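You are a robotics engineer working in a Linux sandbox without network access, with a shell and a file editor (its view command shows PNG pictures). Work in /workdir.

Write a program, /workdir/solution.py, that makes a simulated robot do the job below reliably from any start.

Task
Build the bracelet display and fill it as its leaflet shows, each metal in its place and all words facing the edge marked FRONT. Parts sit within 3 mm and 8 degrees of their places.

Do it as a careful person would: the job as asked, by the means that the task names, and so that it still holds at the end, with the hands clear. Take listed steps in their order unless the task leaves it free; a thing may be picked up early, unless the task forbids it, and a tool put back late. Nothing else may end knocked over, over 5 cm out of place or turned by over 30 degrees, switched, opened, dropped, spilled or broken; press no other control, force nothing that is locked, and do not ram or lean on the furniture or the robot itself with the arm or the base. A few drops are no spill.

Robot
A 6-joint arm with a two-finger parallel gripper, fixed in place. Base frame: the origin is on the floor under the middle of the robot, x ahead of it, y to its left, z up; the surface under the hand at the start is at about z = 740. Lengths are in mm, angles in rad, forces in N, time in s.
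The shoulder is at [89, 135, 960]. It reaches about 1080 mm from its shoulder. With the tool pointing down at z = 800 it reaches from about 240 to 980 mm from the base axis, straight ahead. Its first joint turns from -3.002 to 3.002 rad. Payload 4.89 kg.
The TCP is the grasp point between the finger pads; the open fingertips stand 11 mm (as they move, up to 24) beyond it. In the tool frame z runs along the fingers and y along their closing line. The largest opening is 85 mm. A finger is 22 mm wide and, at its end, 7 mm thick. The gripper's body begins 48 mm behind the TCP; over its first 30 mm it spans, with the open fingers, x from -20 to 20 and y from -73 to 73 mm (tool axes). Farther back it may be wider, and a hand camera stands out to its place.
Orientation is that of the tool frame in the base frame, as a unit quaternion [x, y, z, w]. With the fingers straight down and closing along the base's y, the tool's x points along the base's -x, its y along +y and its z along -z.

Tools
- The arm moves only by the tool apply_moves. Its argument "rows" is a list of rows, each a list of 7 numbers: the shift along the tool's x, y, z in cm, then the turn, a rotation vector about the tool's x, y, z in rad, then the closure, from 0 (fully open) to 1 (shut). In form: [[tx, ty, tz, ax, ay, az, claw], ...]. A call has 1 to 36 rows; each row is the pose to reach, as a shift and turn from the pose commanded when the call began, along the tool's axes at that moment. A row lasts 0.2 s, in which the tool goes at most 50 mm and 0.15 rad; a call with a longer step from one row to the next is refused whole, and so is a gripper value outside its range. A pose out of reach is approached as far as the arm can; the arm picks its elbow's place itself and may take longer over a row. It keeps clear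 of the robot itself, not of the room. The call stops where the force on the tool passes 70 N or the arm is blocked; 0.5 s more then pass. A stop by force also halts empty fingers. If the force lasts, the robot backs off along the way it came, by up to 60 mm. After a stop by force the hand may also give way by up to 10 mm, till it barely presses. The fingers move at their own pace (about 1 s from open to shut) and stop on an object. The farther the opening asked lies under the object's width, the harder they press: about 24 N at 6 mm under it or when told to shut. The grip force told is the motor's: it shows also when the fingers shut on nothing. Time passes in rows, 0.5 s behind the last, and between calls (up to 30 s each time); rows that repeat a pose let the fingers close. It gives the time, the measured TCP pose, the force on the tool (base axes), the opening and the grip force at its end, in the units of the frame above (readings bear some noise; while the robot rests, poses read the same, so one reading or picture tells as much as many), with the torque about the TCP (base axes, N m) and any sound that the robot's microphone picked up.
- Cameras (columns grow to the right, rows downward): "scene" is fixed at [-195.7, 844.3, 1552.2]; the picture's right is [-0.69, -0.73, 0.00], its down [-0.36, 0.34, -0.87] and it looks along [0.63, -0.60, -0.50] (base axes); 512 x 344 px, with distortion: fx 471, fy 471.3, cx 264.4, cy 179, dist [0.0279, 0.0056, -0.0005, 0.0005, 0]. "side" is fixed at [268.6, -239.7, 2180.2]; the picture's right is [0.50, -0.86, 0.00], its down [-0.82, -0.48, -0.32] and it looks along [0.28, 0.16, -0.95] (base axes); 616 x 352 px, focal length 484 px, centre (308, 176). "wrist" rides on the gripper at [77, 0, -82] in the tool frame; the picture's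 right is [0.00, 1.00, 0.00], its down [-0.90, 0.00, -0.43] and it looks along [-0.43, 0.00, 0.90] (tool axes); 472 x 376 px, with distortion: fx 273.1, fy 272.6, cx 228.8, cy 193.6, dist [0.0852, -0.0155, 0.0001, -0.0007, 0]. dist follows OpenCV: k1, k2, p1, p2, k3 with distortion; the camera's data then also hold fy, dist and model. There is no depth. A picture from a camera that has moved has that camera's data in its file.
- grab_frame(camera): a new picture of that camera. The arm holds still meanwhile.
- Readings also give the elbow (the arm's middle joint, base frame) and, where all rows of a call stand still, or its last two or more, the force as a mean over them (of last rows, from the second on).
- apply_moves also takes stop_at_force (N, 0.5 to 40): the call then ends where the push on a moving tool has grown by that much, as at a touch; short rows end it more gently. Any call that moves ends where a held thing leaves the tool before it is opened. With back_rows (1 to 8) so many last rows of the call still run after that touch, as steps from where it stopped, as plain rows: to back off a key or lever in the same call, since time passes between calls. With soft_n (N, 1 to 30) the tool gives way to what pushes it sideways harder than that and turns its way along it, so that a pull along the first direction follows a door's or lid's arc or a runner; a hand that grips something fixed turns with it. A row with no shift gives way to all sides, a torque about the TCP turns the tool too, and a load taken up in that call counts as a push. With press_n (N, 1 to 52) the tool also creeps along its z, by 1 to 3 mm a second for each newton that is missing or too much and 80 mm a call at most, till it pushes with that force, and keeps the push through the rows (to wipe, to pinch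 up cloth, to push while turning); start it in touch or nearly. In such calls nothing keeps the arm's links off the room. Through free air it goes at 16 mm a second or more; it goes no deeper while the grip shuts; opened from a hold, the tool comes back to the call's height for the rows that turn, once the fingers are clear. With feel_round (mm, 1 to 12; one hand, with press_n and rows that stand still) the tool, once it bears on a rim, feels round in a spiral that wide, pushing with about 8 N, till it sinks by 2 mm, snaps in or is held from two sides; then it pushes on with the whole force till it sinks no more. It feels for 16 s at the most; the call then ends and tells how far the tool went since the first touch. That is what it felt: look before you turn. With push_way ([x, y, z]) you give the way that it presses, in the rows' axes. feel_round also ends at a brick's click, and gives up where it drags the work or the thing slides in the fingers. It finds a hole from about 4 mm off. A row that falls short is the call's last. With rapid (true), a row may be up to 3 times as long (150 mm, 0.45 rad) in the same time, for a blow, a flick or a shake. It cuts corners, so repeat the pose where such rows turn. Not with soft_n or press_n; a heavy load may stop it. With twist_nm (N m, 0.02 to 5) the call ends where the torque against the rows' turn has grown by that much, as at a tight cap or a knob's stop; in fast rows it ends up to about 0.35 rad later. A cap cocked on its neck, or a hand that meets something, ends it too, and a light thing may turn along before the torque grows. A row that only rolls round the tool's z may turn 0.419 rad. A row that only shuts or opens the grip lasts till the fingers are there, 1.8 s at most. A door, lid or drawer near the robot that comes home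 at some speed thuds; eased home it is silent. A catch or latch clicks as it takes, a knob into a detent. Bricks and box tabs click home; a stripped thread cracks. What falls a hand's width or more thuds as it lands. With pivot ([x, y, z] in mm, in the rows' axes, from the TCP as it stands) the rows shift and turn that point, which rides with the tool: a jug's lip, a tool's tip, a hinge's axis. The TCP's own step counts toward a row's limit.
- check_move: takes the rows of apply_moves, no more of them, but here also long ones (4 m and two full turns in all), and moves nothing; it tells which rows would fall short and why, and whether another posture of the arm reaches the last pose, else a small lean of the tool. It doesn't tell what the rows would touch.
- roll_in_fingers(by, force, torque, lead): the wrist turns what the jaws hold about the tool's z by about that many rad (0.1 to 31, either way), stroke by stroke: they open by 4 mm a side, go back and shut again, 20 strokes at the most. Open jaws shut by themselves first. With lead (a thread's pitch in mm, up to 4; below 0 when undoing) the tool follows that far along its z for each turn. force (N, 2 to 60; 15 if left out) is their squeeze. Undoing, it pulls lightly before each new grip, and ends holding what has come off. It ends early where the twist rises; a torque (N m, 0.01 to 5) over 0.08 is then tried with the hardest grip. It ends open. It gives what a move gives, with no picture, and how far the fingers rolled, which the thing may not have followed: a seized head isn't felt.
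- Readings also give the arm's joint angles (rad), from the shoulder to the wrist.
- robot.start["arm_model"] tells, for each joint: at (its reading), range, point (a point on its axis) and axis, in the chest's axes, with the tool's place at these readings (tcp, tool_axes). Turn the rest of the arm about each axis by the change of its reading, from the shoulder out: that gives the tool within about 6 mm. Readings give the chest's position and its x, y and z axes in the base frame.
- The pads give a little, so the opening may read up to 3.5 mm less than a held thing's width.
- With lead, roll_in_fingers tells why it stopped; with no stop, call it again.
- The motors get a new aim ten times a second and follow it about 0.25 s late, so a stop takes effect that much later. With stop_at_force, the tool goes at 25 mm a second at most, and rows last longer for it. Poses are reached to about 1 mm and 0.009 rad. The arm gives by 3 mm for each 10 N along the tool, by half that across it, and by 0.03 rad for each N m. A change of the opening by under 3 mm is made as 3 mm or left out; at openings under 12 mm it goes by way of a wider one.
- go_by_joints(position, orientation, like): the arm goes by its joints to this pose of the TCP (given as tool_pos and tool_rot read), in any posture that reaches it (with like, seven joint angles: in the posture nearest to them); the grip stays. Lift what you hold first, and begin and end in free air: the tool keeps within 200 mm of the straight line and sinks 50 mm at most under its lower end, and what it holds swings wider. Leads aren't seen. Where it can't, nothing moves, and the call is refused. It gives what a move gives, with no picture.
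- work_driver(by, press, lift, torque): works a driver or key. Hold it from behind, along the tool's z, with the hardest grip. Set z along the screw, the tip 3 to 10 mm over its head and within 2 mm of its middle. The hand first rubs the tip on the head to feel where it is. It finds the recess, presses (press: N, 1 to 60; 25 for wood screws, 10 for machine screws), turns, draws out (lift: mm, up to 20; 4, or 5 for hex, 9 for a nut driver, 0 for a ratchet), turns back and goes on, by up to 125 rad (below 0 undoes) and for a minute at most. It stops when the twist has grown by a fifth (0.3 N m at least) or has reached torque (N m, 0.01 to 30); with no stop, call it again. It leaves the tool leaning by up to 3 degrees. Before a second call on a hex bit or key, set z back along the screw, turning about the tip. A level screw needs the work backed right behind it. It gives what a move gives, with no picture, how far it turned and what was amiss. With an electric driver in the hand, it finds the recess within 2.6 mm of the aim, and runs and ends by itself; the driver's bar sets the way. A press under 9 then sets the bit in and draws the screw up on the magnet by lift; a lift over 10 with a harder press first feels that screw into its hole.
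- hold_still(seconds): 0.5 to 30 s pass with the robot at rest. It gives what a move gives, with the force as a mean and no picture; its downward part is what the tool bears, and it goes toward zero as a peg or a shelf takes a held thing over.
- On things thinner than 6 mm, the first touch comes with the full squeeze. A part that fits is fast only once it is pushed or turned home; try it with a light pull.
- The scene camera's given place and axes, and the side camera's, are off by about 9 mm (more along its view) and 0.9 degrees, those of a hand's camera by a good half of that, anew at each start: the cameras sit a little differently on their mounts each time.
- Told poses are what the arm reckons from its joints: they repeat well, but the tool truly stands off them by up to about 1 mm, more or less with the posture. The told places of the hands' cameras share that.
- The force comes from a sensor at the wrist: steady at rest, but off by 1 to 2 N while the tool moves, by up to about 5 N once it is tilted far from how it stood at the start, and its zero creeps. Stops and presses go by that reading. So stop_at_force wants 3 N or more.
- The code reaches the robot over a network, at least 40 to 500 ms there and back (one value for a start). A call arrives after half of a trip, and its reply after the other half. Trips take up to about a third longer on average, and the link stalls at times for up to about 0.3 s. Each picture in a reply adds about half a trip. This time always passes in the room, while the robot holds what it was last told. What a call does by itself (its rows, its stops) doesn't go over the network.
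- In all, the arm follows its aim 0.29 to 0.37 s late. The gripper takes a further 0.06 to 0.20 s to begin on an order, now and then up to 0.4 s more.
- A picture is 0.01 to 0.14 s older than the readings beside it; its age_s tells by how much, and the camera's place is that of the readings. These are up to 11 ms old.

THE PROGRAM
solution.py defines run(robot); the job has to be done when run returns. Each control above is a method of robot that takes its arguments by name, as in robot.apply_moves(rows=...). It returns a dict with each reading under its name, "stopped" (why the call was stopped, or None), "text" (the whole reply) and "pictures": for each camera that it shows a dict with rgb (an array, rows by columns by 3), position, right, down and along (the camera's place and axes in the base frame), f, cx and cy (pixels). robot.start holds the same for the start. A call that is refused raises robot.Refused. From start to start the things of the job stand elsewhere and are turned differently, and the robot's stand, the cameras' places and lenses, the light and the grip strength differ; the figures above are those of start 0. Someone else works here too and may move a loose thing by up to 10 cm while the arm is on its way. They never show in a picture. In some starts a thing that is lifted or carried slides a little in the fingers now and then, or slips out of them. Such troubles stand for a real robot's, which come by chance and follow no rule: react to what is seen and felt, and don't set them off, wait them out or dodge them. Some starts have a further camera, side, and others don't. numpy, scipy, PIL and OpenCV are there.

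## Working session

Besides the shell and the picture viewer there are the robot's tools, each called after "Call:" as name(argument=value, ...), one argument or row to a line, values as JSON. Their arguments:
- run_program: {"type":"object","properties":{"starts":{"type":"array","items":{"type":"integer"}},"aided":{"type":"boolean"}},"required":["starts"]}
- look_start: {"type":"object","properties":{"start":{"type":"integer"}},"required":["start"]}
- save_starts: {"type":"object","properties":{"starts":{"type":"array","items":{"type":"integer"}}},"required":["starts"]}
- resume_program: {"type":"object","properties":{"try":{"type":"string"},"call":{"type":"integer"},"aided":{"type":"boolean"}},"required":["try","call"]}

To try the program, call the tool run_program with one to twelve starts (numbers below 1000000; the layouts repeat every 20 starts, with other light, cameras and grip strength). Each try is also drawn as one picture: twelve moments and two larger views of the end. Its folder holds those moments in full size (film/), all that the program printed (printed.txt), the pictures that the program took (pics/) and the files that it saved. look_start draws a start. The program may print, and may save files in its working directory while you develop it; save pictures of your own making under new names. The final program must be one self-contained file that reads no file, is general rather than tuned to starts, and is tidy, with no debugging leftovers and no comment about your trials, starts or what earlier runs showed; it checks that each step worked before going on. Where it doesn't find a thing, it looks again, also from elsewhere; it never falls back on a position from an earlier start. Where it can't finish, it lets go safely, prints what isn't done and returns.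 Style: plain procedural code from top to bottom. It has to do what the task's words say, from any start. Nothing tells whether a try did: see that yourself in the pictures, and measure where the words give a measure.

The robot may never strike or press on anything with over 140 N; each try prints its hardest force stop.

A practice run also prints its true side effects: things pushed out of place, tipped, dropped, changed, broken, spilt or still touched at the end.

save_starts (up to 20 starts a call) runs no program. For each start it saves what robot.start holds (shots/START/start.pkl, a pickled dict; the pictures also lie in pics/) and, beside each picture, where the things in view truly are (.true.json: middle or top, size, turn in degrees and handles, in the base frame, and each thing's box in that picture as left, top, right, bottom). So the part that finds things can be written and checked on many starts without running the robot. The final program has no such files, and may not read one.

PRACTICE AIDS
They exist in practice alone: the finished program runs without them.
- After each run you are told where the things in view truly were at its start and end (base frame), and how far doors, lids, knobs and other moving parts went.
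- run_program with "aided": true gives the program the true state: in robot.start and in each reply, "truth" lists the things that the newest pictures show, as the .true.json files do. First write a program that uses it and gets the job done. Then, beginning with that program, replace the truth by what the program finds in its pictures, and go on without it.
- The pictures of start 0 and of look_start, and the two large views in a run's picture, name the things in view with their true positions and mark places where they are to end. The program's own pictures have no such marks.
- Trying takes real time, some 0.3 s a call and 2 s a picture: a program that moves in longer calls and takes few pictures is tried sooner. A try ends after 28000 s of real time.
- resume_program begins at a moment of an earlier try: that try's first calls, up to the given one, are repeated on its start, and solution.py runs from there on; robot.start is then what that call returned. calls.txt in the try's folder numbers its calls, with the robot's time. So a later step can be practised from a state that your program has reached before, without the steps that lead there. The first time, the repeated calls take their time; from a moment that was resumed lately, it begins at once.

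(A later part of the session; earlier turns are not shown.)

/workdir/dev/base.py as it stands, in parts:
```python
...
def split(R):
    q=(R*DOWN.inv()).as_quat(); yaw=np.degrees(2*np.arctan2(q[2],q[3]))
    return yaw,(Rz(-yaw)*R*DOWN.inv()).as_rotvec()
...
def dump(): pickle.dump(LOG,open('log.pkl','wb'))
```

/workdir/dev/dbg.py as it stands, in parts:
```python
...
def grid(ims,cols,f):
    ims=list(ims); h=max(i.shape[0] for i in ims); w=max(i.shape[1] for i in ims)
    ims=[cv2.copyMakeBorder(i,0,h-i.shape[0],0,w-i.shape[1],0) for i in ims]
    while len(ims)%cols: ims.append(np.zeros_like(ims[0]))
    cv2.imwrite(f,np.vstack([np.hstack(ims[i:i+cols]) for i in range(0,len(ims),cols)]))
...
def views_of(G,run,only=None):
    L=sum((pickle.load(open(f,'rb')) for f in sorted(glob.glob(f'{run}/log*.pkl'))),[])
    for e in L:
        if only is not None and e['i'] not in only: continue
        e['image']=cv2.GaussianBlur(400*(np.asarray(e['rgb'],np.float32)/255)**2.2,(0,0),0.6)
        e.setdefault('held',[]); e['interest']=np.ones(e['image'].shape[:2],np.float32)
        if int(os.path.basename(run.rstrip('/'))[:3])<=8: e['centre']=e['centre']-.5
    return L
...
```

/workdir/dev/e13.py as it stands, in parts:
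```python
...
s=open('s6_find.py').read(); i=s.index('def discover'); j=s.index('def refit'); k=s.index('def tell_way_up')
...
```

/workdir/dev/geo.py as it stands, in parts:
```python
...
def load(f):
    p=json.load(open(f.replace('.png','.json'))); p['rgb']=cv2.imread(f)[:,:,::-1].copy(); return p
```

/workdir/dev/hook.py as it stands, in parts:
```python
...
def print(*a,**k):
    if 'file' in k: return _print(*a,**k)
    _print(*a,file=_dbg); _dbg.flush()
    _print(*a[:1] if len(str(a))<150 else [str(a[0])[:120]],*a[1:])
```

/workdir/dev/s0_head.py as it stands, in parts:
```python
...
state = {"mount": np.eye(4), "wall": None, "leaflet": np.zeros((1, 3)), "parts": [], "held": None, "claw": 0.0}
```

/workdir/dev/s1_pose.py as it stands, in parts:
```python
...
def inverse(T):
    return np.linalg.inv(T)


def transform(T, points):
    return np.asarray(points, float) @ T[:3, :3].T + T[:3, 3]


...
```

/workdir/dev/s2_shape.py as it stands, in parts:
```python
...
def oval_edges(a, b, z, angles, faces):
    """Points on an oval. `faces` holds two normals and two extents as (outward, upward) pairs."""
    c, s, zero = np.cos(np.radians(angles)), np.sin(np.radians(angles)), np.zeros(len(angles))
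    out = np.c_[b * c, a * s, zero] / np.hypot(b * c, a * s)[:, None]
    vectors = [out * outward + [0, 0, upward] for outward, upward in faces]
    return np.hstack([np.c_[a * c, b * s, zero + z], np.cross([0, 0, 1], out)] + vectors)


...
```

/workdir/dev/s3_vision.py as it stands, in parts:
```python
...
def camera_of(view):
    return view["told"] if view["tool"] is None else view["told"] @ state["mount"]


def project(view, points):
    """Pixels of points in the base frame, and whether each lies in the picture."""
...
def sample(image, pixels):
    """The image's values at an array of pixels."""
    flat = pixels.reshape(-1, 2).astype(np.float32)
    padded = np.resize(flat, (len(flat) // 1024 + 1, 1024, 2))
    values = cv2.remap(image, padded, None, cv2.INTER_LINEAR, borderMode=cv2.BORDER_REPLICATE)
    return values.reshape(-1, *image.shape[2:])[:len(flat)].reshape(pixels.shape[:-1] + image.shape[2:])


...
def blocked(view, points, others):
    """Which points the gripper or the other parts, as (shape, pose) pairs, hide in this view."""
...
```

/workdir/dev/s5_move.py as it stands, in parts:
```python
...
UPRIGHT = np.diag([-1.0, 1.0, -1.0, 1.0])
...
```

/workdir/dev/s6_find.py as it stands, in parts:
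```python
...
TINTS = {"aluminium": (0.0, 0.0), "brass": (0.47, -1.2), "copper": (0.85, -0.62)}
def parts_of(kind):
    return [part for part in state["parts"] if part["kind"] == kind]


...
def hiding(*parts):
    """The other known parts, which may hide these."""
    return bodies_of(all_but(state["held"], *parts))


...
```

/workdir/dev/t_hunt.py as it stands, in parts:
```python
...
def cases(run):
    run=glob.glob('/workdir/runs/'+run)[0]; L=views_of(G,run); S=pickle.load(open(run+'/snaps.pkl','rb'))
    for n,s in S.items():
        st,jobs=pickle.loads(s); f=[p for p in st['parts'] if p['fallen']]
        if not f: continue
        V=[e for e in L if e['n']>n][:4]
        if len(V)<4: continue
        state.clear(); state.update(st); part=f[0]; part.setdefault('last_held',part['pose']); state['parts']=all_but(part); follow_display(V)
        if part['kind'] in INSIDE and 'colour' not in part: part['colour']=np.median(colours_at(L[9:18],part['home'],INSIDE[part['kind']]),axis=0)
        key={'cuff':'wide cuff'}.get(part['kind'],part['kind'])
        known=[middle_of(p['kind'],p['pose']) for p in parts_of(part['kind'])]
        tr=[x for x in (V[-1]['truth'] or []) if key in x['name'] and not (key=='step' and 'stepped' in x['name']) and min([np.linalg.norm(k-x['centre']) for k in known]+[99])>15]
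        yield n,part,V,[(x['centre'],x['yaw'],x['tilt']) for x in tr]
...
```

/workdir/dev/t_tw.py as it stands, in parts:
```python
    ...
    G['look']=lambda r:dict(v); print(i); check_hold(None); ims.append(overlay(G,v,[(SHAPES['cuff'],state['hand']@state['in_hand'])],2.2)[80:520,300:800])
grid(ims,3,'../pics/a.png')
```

```bash
cd /workdir/dev; for s in 33 34 35 36; do echo "-- $s"; grep -E 'TEST|slipped|way up|truth near|missed|placed False|hunt [0-9]' ../runs/026_start$s/dbg.txt | sed -n '/TEST/,$p' | awk '!/way up 0 /' | sed -e "s/'centre': //; s/truth near \[[^]]*\]//" | cut -c1-90; done
```

```text
-- 33
[134] TEST drop cuff 42 d d -0.1 -9.1 47.8 | 0.1 0.1 0.1
[142] hunt 0.55 389.3 456.4 749.7 | -30.7 -10.9 19.8
[142]   way up 22 -34.84 -242.94
[142]   : {[386.0, 453.0, 756.0], 'yaw': -31.0, 'tilt': 23}
[150]   way up 23 -35.81 -242.32
[175] TEST drop cuff 83 d d -0.1 -31.6 47.9 | 1.2 0.1 -0.2
[183] hunt 0.51 433.3 327.5 739.7 | -179.8 -0.4 1.2
[183]   way up 1 -71.95 -268.18
[183]   : {[433.0, 330.0, 747.0], 'yaw': -1.0, 'tilt': 180}
[198]   way up 5 -7.26 -265.19
[198]   placed False d 0.6 -1.4 7.2 | 4.4 1.0 -4.4
[222] TEST drop cuff 97 d d 9.0 -93.7 -14.1 | 1.8 0.1 0.5
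[230] hunt 0.48 567.6 299.0 740.4 | -45.4 1.3 -2.6
[230]   way up 3 -7.00 -266.40
[230]   : {[566.0, 298.0, 747.0], 'yaw': -45.0, 'tilt': 0}
[244]   placed False d 1.3 -0.3 11.2 | 0.9 0.1 0.4
[258] TEST drop cuff 77 d d -0.1 -23.0 46.7 | 0.6 0.1 -0.1
[266] hunt 0.44 592.5 614.0 739.8 | -4.5 0.1 -1.9
[266]   way up 2 -19.22 -267.79
[266]   : {[569.0, 476.0, 836.0], 'yaw': -39.0, 'tilt': 0}
[281]   placed False d -0.3 -0.3 9.4 | 0.4 0.1 -0.3
-- 34
[134] TEST drop cuff 59 d d -0.2 -8.4 47.7 | 0.5 -0.0 0.1
[142] hunt 0.60 299.7 493.4 745.0 | 66.3 -8.5 2.1
[142]   way up 9 -64.48 -259.71
[142]   : {[301.0, 491.0, 752.0], 'yaw': 66.0, 'tilt': 9}
[150]   way up 9 -64.44 -259.57
[156]   placed False d -2.2 -0.0 10.8 | -1.3 -0.0 0.2
[181] TEST drop cuff 47 d d -0.0 -7.7 48.2 | 1.5 0.0 0.2
[189] hunt 0.60 367.0 365.9 739.8 | 112.0 0.7 1.1
[189]   way up 1 -79.15 -267.97
[189]   : {[369.0, 366.0, 747.0], 'yaw': -67.0, 'tilt': 180}
[214]   way up 1 -1.90 -268.78
[221] TEST drop cuff 97 d d 2.7 -92.0 -15.6 | 0.0 -0.0 -0.0
[229] hunt 0.63 467.0 305.6 740.1 | -68.2 -0.6 -0.4
[229]   way up 1 -12.23 -269.06
[229]   : {[445.0, 419.0, 800.0], 'yaw': 135.0, 'tilt': 180}
[237]   way up 1 -12.11 -268.91
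[243]   way up 4 -5.49 -265.19
[250] TEST drop cuff 199 d d 62.7 -171.8 -51.3 | 0.1 0.1 -0.2
[258] hunt 0.61 441.5 337.6 740.0 | -53.6 -0.5 -0.6
[258]   way up 1 -5.07 -268.97
[258]   : {[440.0, 336.0, 747.0], 'yaw': -53.0, 'tilt': 0}
[273]   way up 4 -6.46 -264.45
[273]   placed False d -0.4 -0.1 5.9 | 0.0 2.5 -3.6
[279]   way up 1 -2.31 -268.98
-- 35
[134] TEST drop cuff 47 d d -0.1 -9.7 47.8 | 1.7 0.1 0.3
[142] hunt 0.60 521.0 29.5 740.4 | 165.6 0.1 -0.7
[142]   way up 1 -51.49 -269.13
[167]   way up 2 -2.78 -267.71
[175] TEST drop cuff 79 d d -0.4 -31.7 47.9 | 0.6 0.2 0.1
[183] hunt 0.54 528.6 43.1 739.7 | -41.3 0.7 -1.0
[183]   way up 1 -27.41 -268.78
[183]   : {[527.0, 42.0, 747.0], 'yaw': -42.0, 'tilt': 0}
[197]   way up 2 -3.36 -266.76
[216] TEST drop cuff 75 d d 0.5 -31.1 48.2 | 1.3 -0.3 0.1
[224] hunt 0.58 445.1 -12.9 740.1 | 22.8 0.7 0.0
[224]   way up 1 -58.73 -268.96
The cuff slipped out of the fingers.
[254] hunt 0.67 467.7 -225.4 740.0 | -111.3 0.6 -1.0
[254]   way up 1 -9.33 -268.56
[254]   : {[598.0, -85.0, 800.0], 'yaw': 87.0, 'tilt': 180}
-- 36
[134] TEST drop cuff 18 d d 0.3 0.4 48.1 | 0.2 -0.0 0.0
[142] hunt 0.55 451.3 536.0 745.2 | -14.1 8.7 2.2
[142]   way up 9 -67.02 -257.75
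[142]   : {[452.0, 533.0, 752.0], 'yaw': 166.0, 'tilt': 171}
[150]   way up 9 -67.25 -258.12
[175] TEST drop cuff 81 d d 0.1 -31.9 47.4 | 0.1 -0.2 -0.1
[183] hunt 0.58 448.7 515.2 740.2 | -117.1 -1.0 2.3
[183]   way up 3 -9.21 -267.22
[183]   : {[447.0, 516.0, 747.0], 'yaw': -118.0, 'tilt': 0}
[191]   way up 1 -7.13 -269.14
[197]   way up 1 -2.09 -268.61
[197]   placed False d -0.2 0.6 3.6 | -2.3 -0.8 0.2
[214]   placed False d 0.5 -0.0 10.2 | 0.2 0.1 0.1
[228] TEST drop cuff 3 d d 1.0 0.7 48.8 | -0.3 0.0 -0.1
[236] hunt 0.33 379.9 512.8 771.3 | -41.2 10.5 89.4
[236]   way up 89 -146.20 -148.00
[240] hunt 0.09 406.8 646.9 745.4 | -86.7 -0.3 8.6
[248] hunt 0.36 370.2 501.1 771.5 | 138.9 -15.4 90.1
[248]   way up 90 -145.95 -147.57
[260]   : {[375.0, 507.0, 770.0], 'yaw': 139.0, 'tilt': 90}
[267]   way up 90 -146.10 -147.24
[295] TEST drop cuff 91 d d 0.3 -47.6 46.3 | -0.3 0.3 0.1
[303] hunt 0.55 470.2 578.6 745.9 | 100.7 -10.2 -0.1
[303]   way up 10 -74.84 -257.52
[303]   : {[520.0, 506.0, 800.0], 'yaw': 49.0, 'tilt': 180}
[311]   way up 10 -75.11 -257.77
[318]   way up 7 -10.80 -260.00
[318]   placed False d -0.4 1.8 9.1 | 0.2 5.7 4.5
```

```bash
cd /workdir/dev; export OMP_NUM_THREADS=1 OPENBLAS_NUM_THREADS=1; cat > t_words.py <<'E'
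# best unwrapped views of the cuffs' front walls
from t_hunt import *
import warnings; warnings.simplefilter('ignore')
A=np.linspace(205,335,260); Z=np.linspace(15.5,-0.5,64)
W=np.stack([oval_edges(30.7,23.2,z,A,[(1,0)])[:,:3] for z in Z])
out=[]
for run in sys.argv[1:]:
    run=glob.glob('/workdir/runs/'+run)[0]; L=views_of(G,run,[]); best={}
    for k,v in enumerate(L[:-1]):
        st=L[k+1]['state']; state.clear(); state.update(st); v['image']=v['rgb']; v['held']=[]
        for p in parts_of('cuff'):
            T=v['tool']@UPRIGHT@st['in_hand'] if p is st['held'] else p['pose']
            e=transform(inverse(T),camera_of(v)[:3,3])-[0,-23,7.5]; d=np.linalg.norm(e); P=transform(T,W[32,60:200:10])
            if e[1]<0 and (project(v,P)[1]&~blocked(v,P,hiding(p))).all():
                q=273/d*np.sqrt(-e[1]/d); best.setdefault((p['metal'],tuple((p['home'][:2,3]/25).round())),[]).append((q,k,T,d,np.degrees(np.arcsin(e[2]/d)),st['mount']))
    for key,c in sorted(best.items()):
        if len(c)<4: continue
        for q,k,T,d,el,m in sorted(c,key=lambda x:-x[0])[:4]:
            v=L[k]; state['mount']=m; px=project(v,transform(T,W))[0]
            im=cv2.remap(v['rgb'][:,:,::-1].copy(),np.float32(px),None,cv2.INTER_CUBIC); im=np.uint8(np.clip(im*(150/im.mean()),0,255)); im=cv2.copyMakeBorder(im,0,14,0,4,0)
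            cv2.putText(im,f"{key[0][:2]} {k} {v['by'][-10:]} d{d:.0f} el{el:.0f}",(2,75),0,.38,(255,255,255)); out.append(im)
grid(out,4,'../pics/a.png')
E
python3 t_words.py 026_start33 025_start31
```

```text
(no output)
```

View /workdir/pics/a.png

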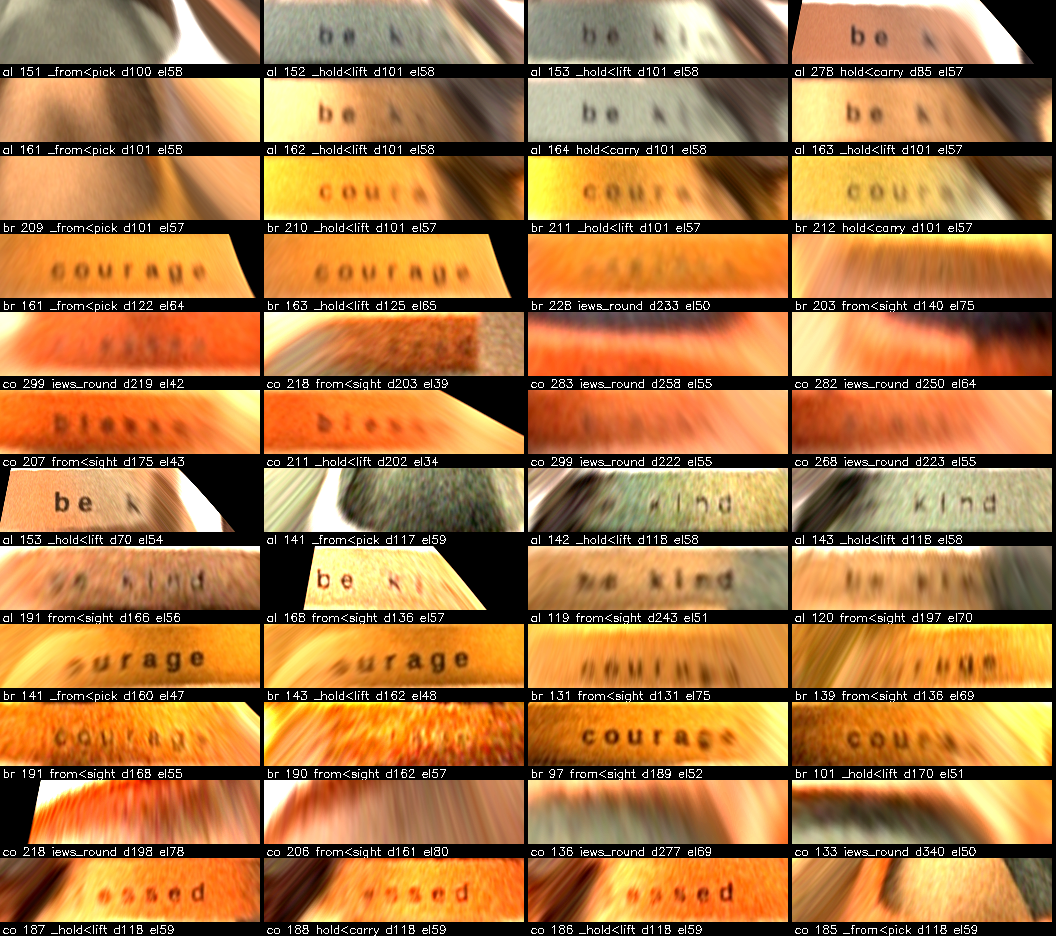

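```bash
cd /workdir/dev; export OMP_NUM_THREADS=1 OPENBLAS_NUM_THREADS=1; cat > t_words2.py <<'E'
# collects unwrapped fronts of cuffs that never fell -> words.pkl
from t_hunt import *
import warnings; warnings.simplefilter('ignore')
A=np.linspace(210,330,161); Z=np.linspace(14,1,41)
R=np.stack([oval_edges(30.7,23.2,z,A,[(1,0)]) for z in Z]); W=R[...,:3]; N=R[...,6:9]
out=[]
for run in sorted(glob.glob('/workdir/runs/02[056]*')):
    L=views_of(G,run,[]); fell=[]
    for k,v in enumerate(L[:-1]):
        st=L[k+('pick' not in v['by'])]['state']; state.clear(); state.update(st); v['image']=v['rgb']; v['held']=[]
        cs=parts_of('cuff')
        if k>20 and len(cs)==5 and len(prev)==6: fell+=[h for h in prev if min(np.linalg.norm(h-p['home'][:2,3]) for p in cs)>5]
        prev=[p['home'][:2,3] for p in cs]
        for p in cs:
            if any(np.linalg.norm(h-p['home'][:2,3])<5 for h in fell): continue
            T=v['tool']@UPRIGHT@st['in_hand'] if p is st['held'] else p['pose']
            e=transform(inverse(T),camera_of(v)[:3,3])-[0,-23,7.5]; d=np.linalg.norm(e)
            if d>200 or -e[1]/d<.3: continue
            P=transform(T,W); px,ins=project(v,P); to=e+[0,-23,7.5]-W; sl=(to*N).sum(-1)/np.linalg.norm(to,axis=-1)
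            ok=ins&~blocked(v,P.reshape(-1,3),hiding(p)).reshape(ins.shape)&(sl>.25)
            if ok[:,30:130].mean()<.6: continue
            im=cv2.GaussianBlur(400*(np.asarray(v['rgb'],np.float32)/255)**2.2,(0,0),0.6)
            out.append(dict(run=run[14:],k=k,metal=p['metal'],d=d,c=-e[1]/d,held=p is st['held'],im=sample(im,px),ok=ok))
pickle.dump(out,open('words.pkl','wb')); print(len(out))
ims=[]
for run in sorted(set(o['run'] for o in out)):
    for m in TINTS:
        c=[o for o in out if o['run']==run and o['metal']==m]
        if not c: ims.append(np.zeros((4,4,3),np.uint8)); continue
        o=max(c,key=lambda o:o['c']**.5/o['d']*o['ok'][:,30:130].mean()**2); ims.append(np.uint8(np.clip(150*(o['im']/np.median(o['im'].mean(-1)))**.45,0,255)))
grid(ims,6,'../pics/a.png')
E
python3 t_words2.py
```

```text
246
```

View /workdir/pics/a.png

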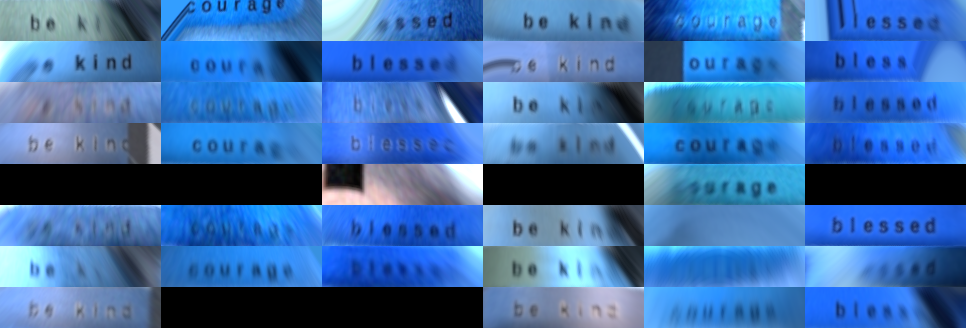

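```bash
cd /workdir/dev; export OMP_NUM_THREADS=1 OPENBLAS_NUM_THREADS=1; python3 -c "import cv2,PIL;print(cv2.__version__,PIL.__version__)"; cat > t_words3.py <<'E'
from dbg import *
O=pickle.load(open('words.pkl','rb'))
def detail(o):
    g=np.log(o['im'].mean(-1)+4).astype(np.float32); m=o['ok'].astype(np.float32)
    return m*(g-cv2.GaussianBlur(g*m,(0,0),5,sigmaY=3)/np.maximum(cv2.GaussianBlur(m,(0,0),5,sigmaY=3),1e-3))
if __name__=='__main__':
  ims=[]; M={}
  for m in ('aluminium','brass','copper'):
    c=[o for o in O if o['metal']==m and o['d']<175]; D=[detail(o) for o in c]; D=[np.clip(d/d[8:-8,25:-25].std(),-4,4) for d in D]
    ref=np.mean(D,0)
    for it in range(4):
        acc=0; sh=[]
        for d in D:
            r=cv2.matchTemplate(d,ref[6:-6,18:-18],cv2.TM_CCOEFF_NORMED)[:,11:-11]; j,i=np.unravel_index(r.argmax(),r.shape)
            if r.max()>.5: acc=acc+r.max()**4*np.roll(d,(6-j,7-i),(0,1)); sh.append((6-j,7-i))
        ref=np.float32(acc/acc[8:-8,25:-25].std())
    print(m,len(c),len(sh),np.mean(sh,0),np.std(sh,0)); M[m]=ref
    ims.append(cv2.cvtColor(cv2.resize(np.uint8(np.clip(170+40*ref,0,255)),None,fx=4,fy=4,interpolation=cv2.INTER_CUBIC),cv2.COLOR_GRAY2BGR))
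  pickle.dump(M,open('wordmean.pkl','wb')); grid(ims,1,'../pics/a.png')
E
python3 t_words3.py
```

```text
4.12.0 12.3.0
aluminium 88 56 [0.29 0.39] [1.16 0.82]
brass 66 52 [0.27 0.13] [0.83 0.94]
copper 34 26 [-0.23 -0.08] [1.12 1.03]
```

View /workdir/pics/a.png

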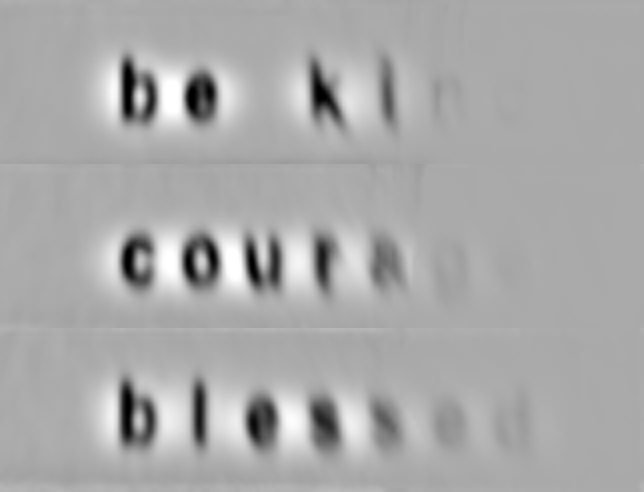

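```bash
cd /workdir/dev; export OMP_NUM_THREADS=1 OPENBLAS_NUM_THREADS=1; cat > t_words4.py <<'E'
from dbg import *
O=pickle.load(open('words.pkl','rb'))
def hp(g,m,s): return m*(cv2.GaussianBlur(g,(0,0),.7)-cv2.GaussianBlur(g*m,(0,0),s[0],sigmaY=s[1])/np.maximum(cv2.GaussianBlur(m,(0,0),s[0],sigmaY=s[1]),1e-3))
def tmpl(word,cell=48,H=92,base=68,th=6,blur=1.2,s=(4,.5)):
    c=np.zeros((H,int(cell*161/15.6)),np.uint8)
    for i,l in enumerate(word):
        w=cv2.getTextSize(l,0,2,1)[0][0]; cv2.putText(c,l,(int(c.shape[1]/2+(i-3)*cell-w/2+1),base),0,2,255,th)
    t=-cv2.GaussianBlur(np.float32(cv2.resize(c,(161,41),interpolation=cv2.INTER_AREA)),(0,0),blur); return hp(t,np.ones_like(t),s)[7:-7,22:-22]
Wd={'aluminium':'be kind','brass':'courage','copper':'blessed'}
def scores(o,t,s):
    d=hp(np.log(o['im'].mean(-1)+4).astype(np.float32),o['ok'].astype(np.float32),s)[2:-2,17:-17]
    return [np.abs(cv2.matchTemplate(d,x.copy(),cv2.TM_CCOEFF_NORMED)).max() for x in (t,t[::-1,::-1])]
def ev(v=False,**k):
    r=[]
    for m,w in Wd.items():
        t=tmpl(w,**k); c=[o for o in O if o['metal']==m and o['ok'][:,30:130].mean()>.93]; S=np.array([scores(o,t,k.get('s',(4,.5))) for o in c]); df=S[:,0]-S[:,1]
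        r.append('%d up %.2f diff med %.2f min %.2f'%(len(c),np.median(S[:,0]),np.median(df),df.min()))
        if v: print(m,' '.join('%d/%.1f:%.2f%+.2f'%(o['d'],o['c'],a[0],a[0]-a[1]) for o,a in sorted(zip(c,S),key=lambda x:x[0]['d'])))
    print(k,' | '.join(r))
if __name__=='__main__':
  for k in ({},dict(cell=44),dict(cell=52),dict(H=84,base=62),dict(H=100,base=72),dict(th=4),dict(th=8),dict(blur=.8),dict(blur=1.7),dict(s=(2.5,.5)),dict(s=(6,.5)),dict(s=(3,3))): ev(**k)
  ev(True)
E
python3 t_words4.py
```

```text
{} 7 up 0.57 diff med 0.18 min -0.10 | 17 up 0.52 diff med 0.11 min -0.25 | 7 up 0.76 diff med 0.12 min 0.07
{'cell': 44} 7 up 0.46 diff med 0.17 min -0.10 | 17 up 0.42 diff med 0.10 min -0.18 | 7 up 0.70 diff med 0.12 min 0.10
{'cell': 52} 7 up 0.64 diff med 0.18 min -0.08 | 17 up 0.58 diff med 0.11 min -0.28 | 7 up 0.81 diff med 0.13 min 0.06
{'H': 84, 'base': 62} 7 up 0.52 diff med 0.15 min -0.09 | 17 up 0.49 diff med 0.08 min -0.19 | 7 up 0.73 diff med 0.11 min 0.07
{'H': 100, 'base': 72} 7 up 0.60 diff med 0.19 min -0.10 | 17 up 0.53 diff med 0.12 min -0.25 | 7 up 0.78 diff med 0.12 min 0.08
{'th': 4} 7 up 0.57 diff med 0.18 min -0.11 | 17 up 0.50 diff med 0.11 min -0.23 | 7 up 0.74 diff med 0.12 min 0.07
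{'th': 8} 7 up 0.57 diff med 0.18 min -0.08 | 17 up 0.54 diff med 0.10 min -0.26 | 7 up 0.77 diff med 0.11 min 0.08
{'blur': 0.8} 7 up 0.53 diff med 0.18 min -0.09 | 17 up 0.46 diff med 0.11 min -0.22 | 7 up 0.70 diff med 0.12 min 0.08
{'blur': 1.7} 7 up 0.60 diff med 0.17 min -0.08 | 17 up 0.57 diff med 0.11 min -0.28 | 7 up 0.82 diff med 0.10 min 0.07
{'s': (2.5, 0.5)} 7 up 0.51 diff med 0.20 min -0.13 | 17 up 0.42 diff med 0.12 min -0.22 | 7 up 0.70 diff med 0.18 min 0.12
{'s': (6, 0.5)} 7 up 0.61 diff med 0.16 min -0.02 | 17 up 0.56 diff med 0.12 min -0.27 | 7 up 0.78 diff med 0.10 min 0.07
{'s': (3, 3)} 7 up 0.49 diff med 0.18 min -0.09 | 17 up 0.38 diff med 0.13 min -0.13 | 7 up 0.61 diff med 0.15 min 0.10
aluminium 159/0.6:0.34-0.10 160/0.5:0.50+0.15 166/0.5:0.68+0.21 168/0.8:0.57+0.18 183/0.5:0.32+0.08 196/0.3:0.62+0.21 199/0.4:0.62+0.19
brass 112/0.5:0.16-0.11 122/0.4:0.71+0.15 124/0.4:0.69+0.19 132/0.4:0.15-0.15 136/0.4:0.14-0.17 155/0.5:0.68+0.13 160/0.5:0.54+0.14 167/0.5:0.52+0.11 182/0.5:0.50+0.16 186/0.6:0.10-0.04 187/0.6:0.65+0.08 188/0.5:0.65+0.10 189/0.6:0.39+0.09 191/0.6:0.52+0.12 192/0.5:0.34+0.12 192/0.6:0.12-0.25 193/0.6:0.61+0.19
copper 146/0.5:0.79+0.12 150/0.5:0.75+0.10 156/0.5:0.80+0.17 165/0.4:0.76+0.09 166/0.5:0.75+0.15 174/0.6:0.65+0.07 189/0.9:0.80+0.15
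{} 7 up 0.57 diff med 0.18 min -0.10 | 17 up 0.52 diff med 0.11 min -0.25 | 7 up 0.76 diff med 0.12 min 0.07
```

```bash
cd /workdir/dev; export OMP_NUM_THREADS=1 OPENBLAS_NUM_THREADS=1; python3 - <<'E'
from t_words4 import *
for k in (dict(cell=54),dict(cell=58),dict(cell=58,H=112,base=78),dict(cell=64,H=112,base=78)): ev(**{**dict(H=100,base=72,s=(3,.5),blur=1.4),**k})
E
for x in 33:237:244 33:274:281 34:150:156 36:208:214; do IFS=: read s a b <<< $x; echo "-- $s"; sed -n "/^\[$a\]/,/^\[$b\]   placed/p" ../runs/026_start$s/dbg.txt | grep -v 'display\|way up' | cut -c1-100; done
```

```text
{'H': 100, 'base': 72, 's': (3, 0.5), 'blur': 1.4, 'cell': 54} 7 up 0.66 diff med 0.21 min -0.12 | 17 up 0.60 diff med 0.14 min -0.29 | 7 up 0.83 diff med 0.15 min 0.06
{'H': 100, 'base': 72, 's': (3, 0.5), 'blur': 1.4, 'cell': 58} 7 up 0.68 diff med 0.21 min -0.11 | 17 up 0.65 diff med 0.13 min -0.30 | 7 up 0.86 diff med 0.15 min 0.06
{'H': 112, 'base': 78, 's': (3, 0.5), 'blur': 1.4, 'cell': 58} 7 up 0.69 diff med 0.21 min -0.11 | 17 up 0.67 diff med 0.12 min -0.29 | 7 up 0.88 diff med 0.15 min 0.05
{'H': 112, 'base': 78, 's': (3, 0.5), 'blur': 1.4, 'cell': 64} 7 up 0.70 diff med 0.20 min -0.05 | 17 up 0.70 diff med 0.12 min -0.29 | 7 up 0.87 diff med 0.12 min 0.03
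-- 33
-- 33
[274]   refit cuff 0.56 d 0.4 0.0 0.3 | -0.3 -0.1 1.9
[274]   grasp merit -0.5 room 1.0 w 55 0.0 0.0 22.6 | -48.0 0.0 0.0
[275]   refit cuff 0.59 d -0.1 0.0 -0.1 | 0.5 0.0 0.0
[276]   hold 0.68 55.2 0.7 -0.1 -0.4 | 1.5 -0.9 0.4
[277]   hold 0.60 55.2 -0.0 0.1 -0.0 | 0.3 0.0 -0.2
[278]   hold 0.67 55.2 -0.0 0.2 -0.0 | 0.3 0.0 -0.3
[279]   hold 0.69 55.2 -0.0 0.1 -0.0 | 0.3 0.0 -0.2
[279]   down 0 0 True slide 0.0 d -0.3 -0.4 9.5 | -0.0 -0.2 -0.3
[281]   refit cuff 0.26 d -0.2 0.5 0.0 | -0.1 -0.0 0.0
[281]   placed False d -0.3 -0.3 9.4 | 0.4 0.1 -0.3
-- 34
[150]   refit cuff 0.74 d 0.4 -0.2 -0.1 | -0.3 -0.1 -0.1
[150]   grasp merit 3.5 room 5.3 w 57 0.0 0.0 22.3 | -54.0 0.0 0.0
[151]   refit cuff 0.70 d 0.1 0.0 0.1 | 0.1 -0.1 0.1
[152]   hold 0.64 56.4 -0.1 -0.1 0.3 | 1.0 -0.0 0.0
[153]   hold 0.64 56.4 0.0 -0.1 -0.0 | 0.3 -0.0 0.2
[154]   hold 0.69 56.0 0.0 -0.1 -0.0 | 0.4 -0.0 0.2
[154]   down 0 0 True slide -0.0 d 0.3 -0.5 10.4 | 0.3 0.1 0.1
[156]   refit cuff 0.27 d -0.7 0.5 -0.0 | -2.2 -0.0 0.0
[156]   placed False d -2.2 -0.0 10.8 | -1.3 -0.0 0.2
-- 36
[208]   refit cuff 0.46 d -0.0 -0.0 -0.4 | -0.5 0.3 -0.3
[209]   hold 0.56 55.2 -0.0 -0.1 -0.0 | 0.0 0.0 0.2
[210]   hold 0.55 55.2 -0.0 -0.0 -0.0 | 0.1 0.0 0.1
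[211]   hold 0.66 55.2 -0.0 -0.1 -0.0 | 0.0 0.0 0.1
[212]   hold 0.66 55.2 -0.0 -0.1 -0.0 | 0.1 0.0 0.1
[212]   down 0 0 True slide 0.0 d -0.2 0.4 10.1 | -0.2 -0.0 0.1
[214]   refit cuff 0.17 d -0.1 0.1 0.0 | -1.0 -0.0 -0.0
[214]   placed False d 0.5 -0.0 10.2 | 0.2 0.1 0.1
```

```bash
cd /workdir/runs; for x in 33:279 34:154 36:212; do IFS=: read s a <<< $x; grep -A9 " look $a\$" 026_start$s/trace.txt | tail -6 | cut -c1-150; done; grep -h 'down\|== ' 026_start3*/dbg.txt 025_start{26,31,32}/dbg.txt | awk '/==/{c=($4=="cuff")} c&&/down/{printf "%s ",$11}'; echo;  sed -n "/^\[156\]   placed/,+32p" 026_start34/dbg.txt | grep -v metals| cut -c1-90 | head -20
```

```text
1235 creep<touch_down<lower<insert 10 4 2200.5 [517.1, 520.4, 881.6] [-0.6, -0.2, -0.8] 55.2 22.4  
1236 move<settle<touch_down<lower 1  2201.4 [518.2, 520.1, 881.6] [-0.9, -0.5, -1.3] 55.2 23.3  
1237 move<settle<touch_down<lower 1  2202.4 [517.2, 520.5, 882.7] [-0.4, -0.6, -1.4] 55.2 22.8  
1238 move<settle<touch_down<lower 1  2203.3 [517.9, 520.5, 881.3] [-0.1, 0.1, -0.5] 55.2 22.8  
1239 creep<touch_down<lower<insert 36 4 2208.7 [517.3, 520.5, 861.5] [-0.6, 0.3, -0.1] 54.8 22.3 stopped in row 24: the force on the tool changed b 
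1240 grip<release<place_part<work_on 1  2209.8 [517.3, 520.5, 861.5] [-0.3, 0.1, -0.7] 63.2 0.0  
728 creep<touch_down<lower<insert 9 4 1303.2 [398.3, 469.0, 845.0] [0.1, 1.0, 0.2] 56.0 21.4  
729 move<settle<touch_down<lower 1  1304.2 [398.3, 468.9, 845.0] [-0.8, 0.5, 0.3] 56.0 21.4  
730 move<settle<touch_down<lower 1  1305.2 [398.3, 469.8, 844.2] [-0.7, 1.0, 0.1] 56.0 22.1  
731 move<settle<touch_down<lower 1  1306.4 [397.6, 469.3, 844.2] [-0.6, 0.6, 0.2] 56.0 21.6  
732 creep<touch_down<lower<insert 36 4 1311.6 [397.7, 469.0, 825.1] [-0.2, 0.9, 0.5] 56.0 21.6 stopped in row 22: the force on the tool changed b 
733 grip<release<place_part<work_on 1  1312.8 [397.7, 469.0, 825.1] [-0.1, 0.8, 0.4] 64.4 0.0  
977 creep<touch_down<lower<insert 9 4 1778.6 [493.1, 349.2, 882.4] [0.4, -0.7, 0.0] 55.2 34.5  
978 move<settle<touch_down<lower 1  1779.5 [493.5, 349.3, 881.4] [0.1, -0.9, -0.3] 55.2 34.8  
979 move<settle<touch_down<lower 1  1780.4 [492.6, 348.5, 882.3] [0.0, -0.5, -0.3] 55.2 34.6  
980 move<settle<touch_down<lower 1  1781.3 [493.3, 349.5, 881.0] [-0.3, -0.5, -0.4] 55.2 34.5  
981 creep<touch_down<lower<insert 36 4 1786.4 [493.4, 349.5, 861.9] [-0.3, -1.0, 0.1] 55.2 33.7 stopped in row 22: the force on the tool changed b 
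982 grip<release<place_part<work_on 1  1787.5 [493.4, 349.4, 861.9] [-0.5, -1.1, -0.4] 63.2 0.0  
-0.2 0.2 9.9 0.3 11.4 9.5 10.4 1.1 1.2 1.1 1.0 7.3 -0.1 0.1 -0.5 0.0 -0.2 -0.4 0.3 0.4 7.2 10.1 -0.5 0.3 10.3 0.2 0.7 0.8 0.4 0.1 0.5 0.6 0.8 0.3 0.6 0.4 24.9 24.7 16.0 -1.0 0.4 0.1 0.4 0.3 0.3 0.4 
[156]   placed False d -2.2 -0.0 10.8 | -1.3 -0.0 0.2
[160]   refit cuff 0.66 d -0.1 0.3 -0.7 | 0.5 -0.2 -0.2
[160]   refit cuff 0.67 d 1.0 0.5 -9.7 | 5.0 0.1 -0.2
[160] snap 756
[160] == aluminium cuff on the left former of the lower step 399.0 469.2 793.7 | -41.5 0.0
[162]   display 0.62 d 0.2 -0.2 -0.4 | -0.0 0.0 0.0
[162]   refit cuff 0.50 d 1.2 -0.3 0.1 | 1.3 -0.0 0.0
[162]   way up 0 -2.04 -269.98
[162]   placed True d -0.0 0.5 0.1 | 5.1 -0.0 0.0
[162] snap 763
[162] == aluminium cuff on the middle former of the upper step 535.8 248.8 745.7 | 17.9 -1
[164]   display 0.57 d -0.3 0.2 0.3 | 0.1 0.0 -0.0
[164]   refit former 0.58 d 0.1 -0.0 0.0 | -0.2 0.0 -0.0
[166]   refit cuff 0.69 d 0.4 0.2 1.2 | -1.3 1.1 0.9
[166]   grasp merit 3.5 room 4.6 w 58 0.0 0.0 22.0 | 60.0 0.0 0.0
[167]   refit cuff 0.51 d -0.0 0.0 0.1 | -0.0 0.0 -0.3
[168]   hold 0.65 58.0 -0.5 0.4 0.4 | -0.0 -0.0 0.2
[169]   hold 0.68 58.0 -0.0 0.0 -0.0 | -0.2 -0.0 0.0
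[170]   hold 0.71 58.0 -0.0 0.1 -0.0 | 0.1 0.0 0.1
[171]   hold 0.70 58.0 0.0 0.0 -0.0 | -0.1 0.0 0.0
```

```bash
cd /workdir/runs; python3 - <<'E'
import glob,re,collections
K=collections.defaultdict(list)
for f in sorted(glob.glob('02[056]*/dbg.txt')):
    job=None
    for l in open(f):
        t=l.split('] ',1)[-1].strip(); n=[float(x) for x in re.findall(r'-?\d+\.\d+',t)]
        if t.startswith('=='): w=t.split(); job=(w[9],w[5]) if w[2]=='cuff' else None
        if job and t.startswith('grasp') and len(n)>6: g=n
        if job and t.startswith('down'): K[job].append((round(g[-3])%180,round(g[-2]),g[1],n[-4],f[9:11]))
for k,v in K.items(): print(k,' '.join(f"{a}{'/%d'%p if p else ''}:{h:.0f}"+(f"(r{r},s{s})" if h>3 else '') for a,p,r,h,s in sorted(v)))
E
```

```text
('lower', 'left') 48:-0 54:-0 54:0 60:-0 60:1 60:-0 120:-0 120:9(r4.3,s22) 120:0 120:1 120:0 120:0 126:10(r5.3,s34) 132/-8:0
('upper', 'middle') 54:1 54:0 54:1 54:-0 54:0 54:0 60:0 60:-0 60:1 120:1 120:0 120:1 120:0 126:0
('lower', 'middle') 48:-0 54:0 54:1 54:1 54:-0 72:7(r1.0,s36) 126:0 126:0 126:0 126:0 126:10(r5.3,s33) 126:1 126:1 126:0
('upper', 'right') 48:10(r6.9,s36) 48:-1 48:-0 54:0 54:1 54:0 54:0 54:1 54:1 54:0 54:0 54:0 54:0 54:1 60:0
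('lower', 'right') 48:1 54:1 54:-0 54:0 54:0 54:1 108:11(r1.0,s33) 108/45:-0 126:0 126:0 126:0 126:-0 126:1 126:0 126:0 126:-0 126:0
('upper', 'left') 72:10(r1.0,s36) 108:7(r1.0,s34) 126:1 126:-0 126:0 126:0 126:0 126:-0 126:-0 126:-0 126:21(r5.2,s23) 126:22(r5.2,s23) 126:22(r5.2,s23) 126:22(r5.2,s23) 126:23(r5.2,s23) 126:23(r5.2,s23) 126:23(r5.2,s23) 126:23(r5.2,s23) 126:23(r5.2,s23) 126:24(r5.2,s23) 126:25(r5.2,s23) 126:27(r5.2,s23) 126:1 126:1 126:0 126:-1 126:16(r5.9,s31) 126:25(r5.9,s31) 126:25(r5.9,s31) 132:10(r1.0,s33)
```

```bash
cd /workdir/runs; python3 - <<'E'
import glob,re,collections
K=collections.defaultdict(list)
for f in sorted(glob.glob('0[12]*/dbg.txt')):
    job=None
    for l in open(f):
        t=l.split('] ',1)[-1].strip(); n=[float(x) for x in re.findall(r'-?\d+\.\d+',t)]
        if t.startswith('=='): w=t.split(); job=w[2] if w[1]!='sign' else 'sign'
        if job and t.startswith('grasp') and len(n)>1: K[job].append((n[1],f[:3]+'_'+f[9:11].strip('/'),l.split(']')[0][1:],t.split()[6]))
for k,v in K.items(): print(k,len(v),[x for x in sorted(v) if x[0]<2.5])
E
```

```text
side 74 []
step 69 [(-100.0, '023_9', '3', '0'), (-2.4, '022_12', '58', '54'), (2.4, '023_9', '10', '54')]
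former 187 [(1.0, '021_0', '116', '55'), (1.0, '021_3', '254', '55')]
cuff 129 [(1.0, '026_33', '238', '60'), (1.0, '026_33', '274', '55'), (1.0, '026_34', '266', '60'), (1.0, '026_36', '191', '60'), (1.0, '026_36', '311', '60'), (1.5, '020_21', '197', '58'), (1.8, '015_7', '143', '58')]
sign 18 []
```

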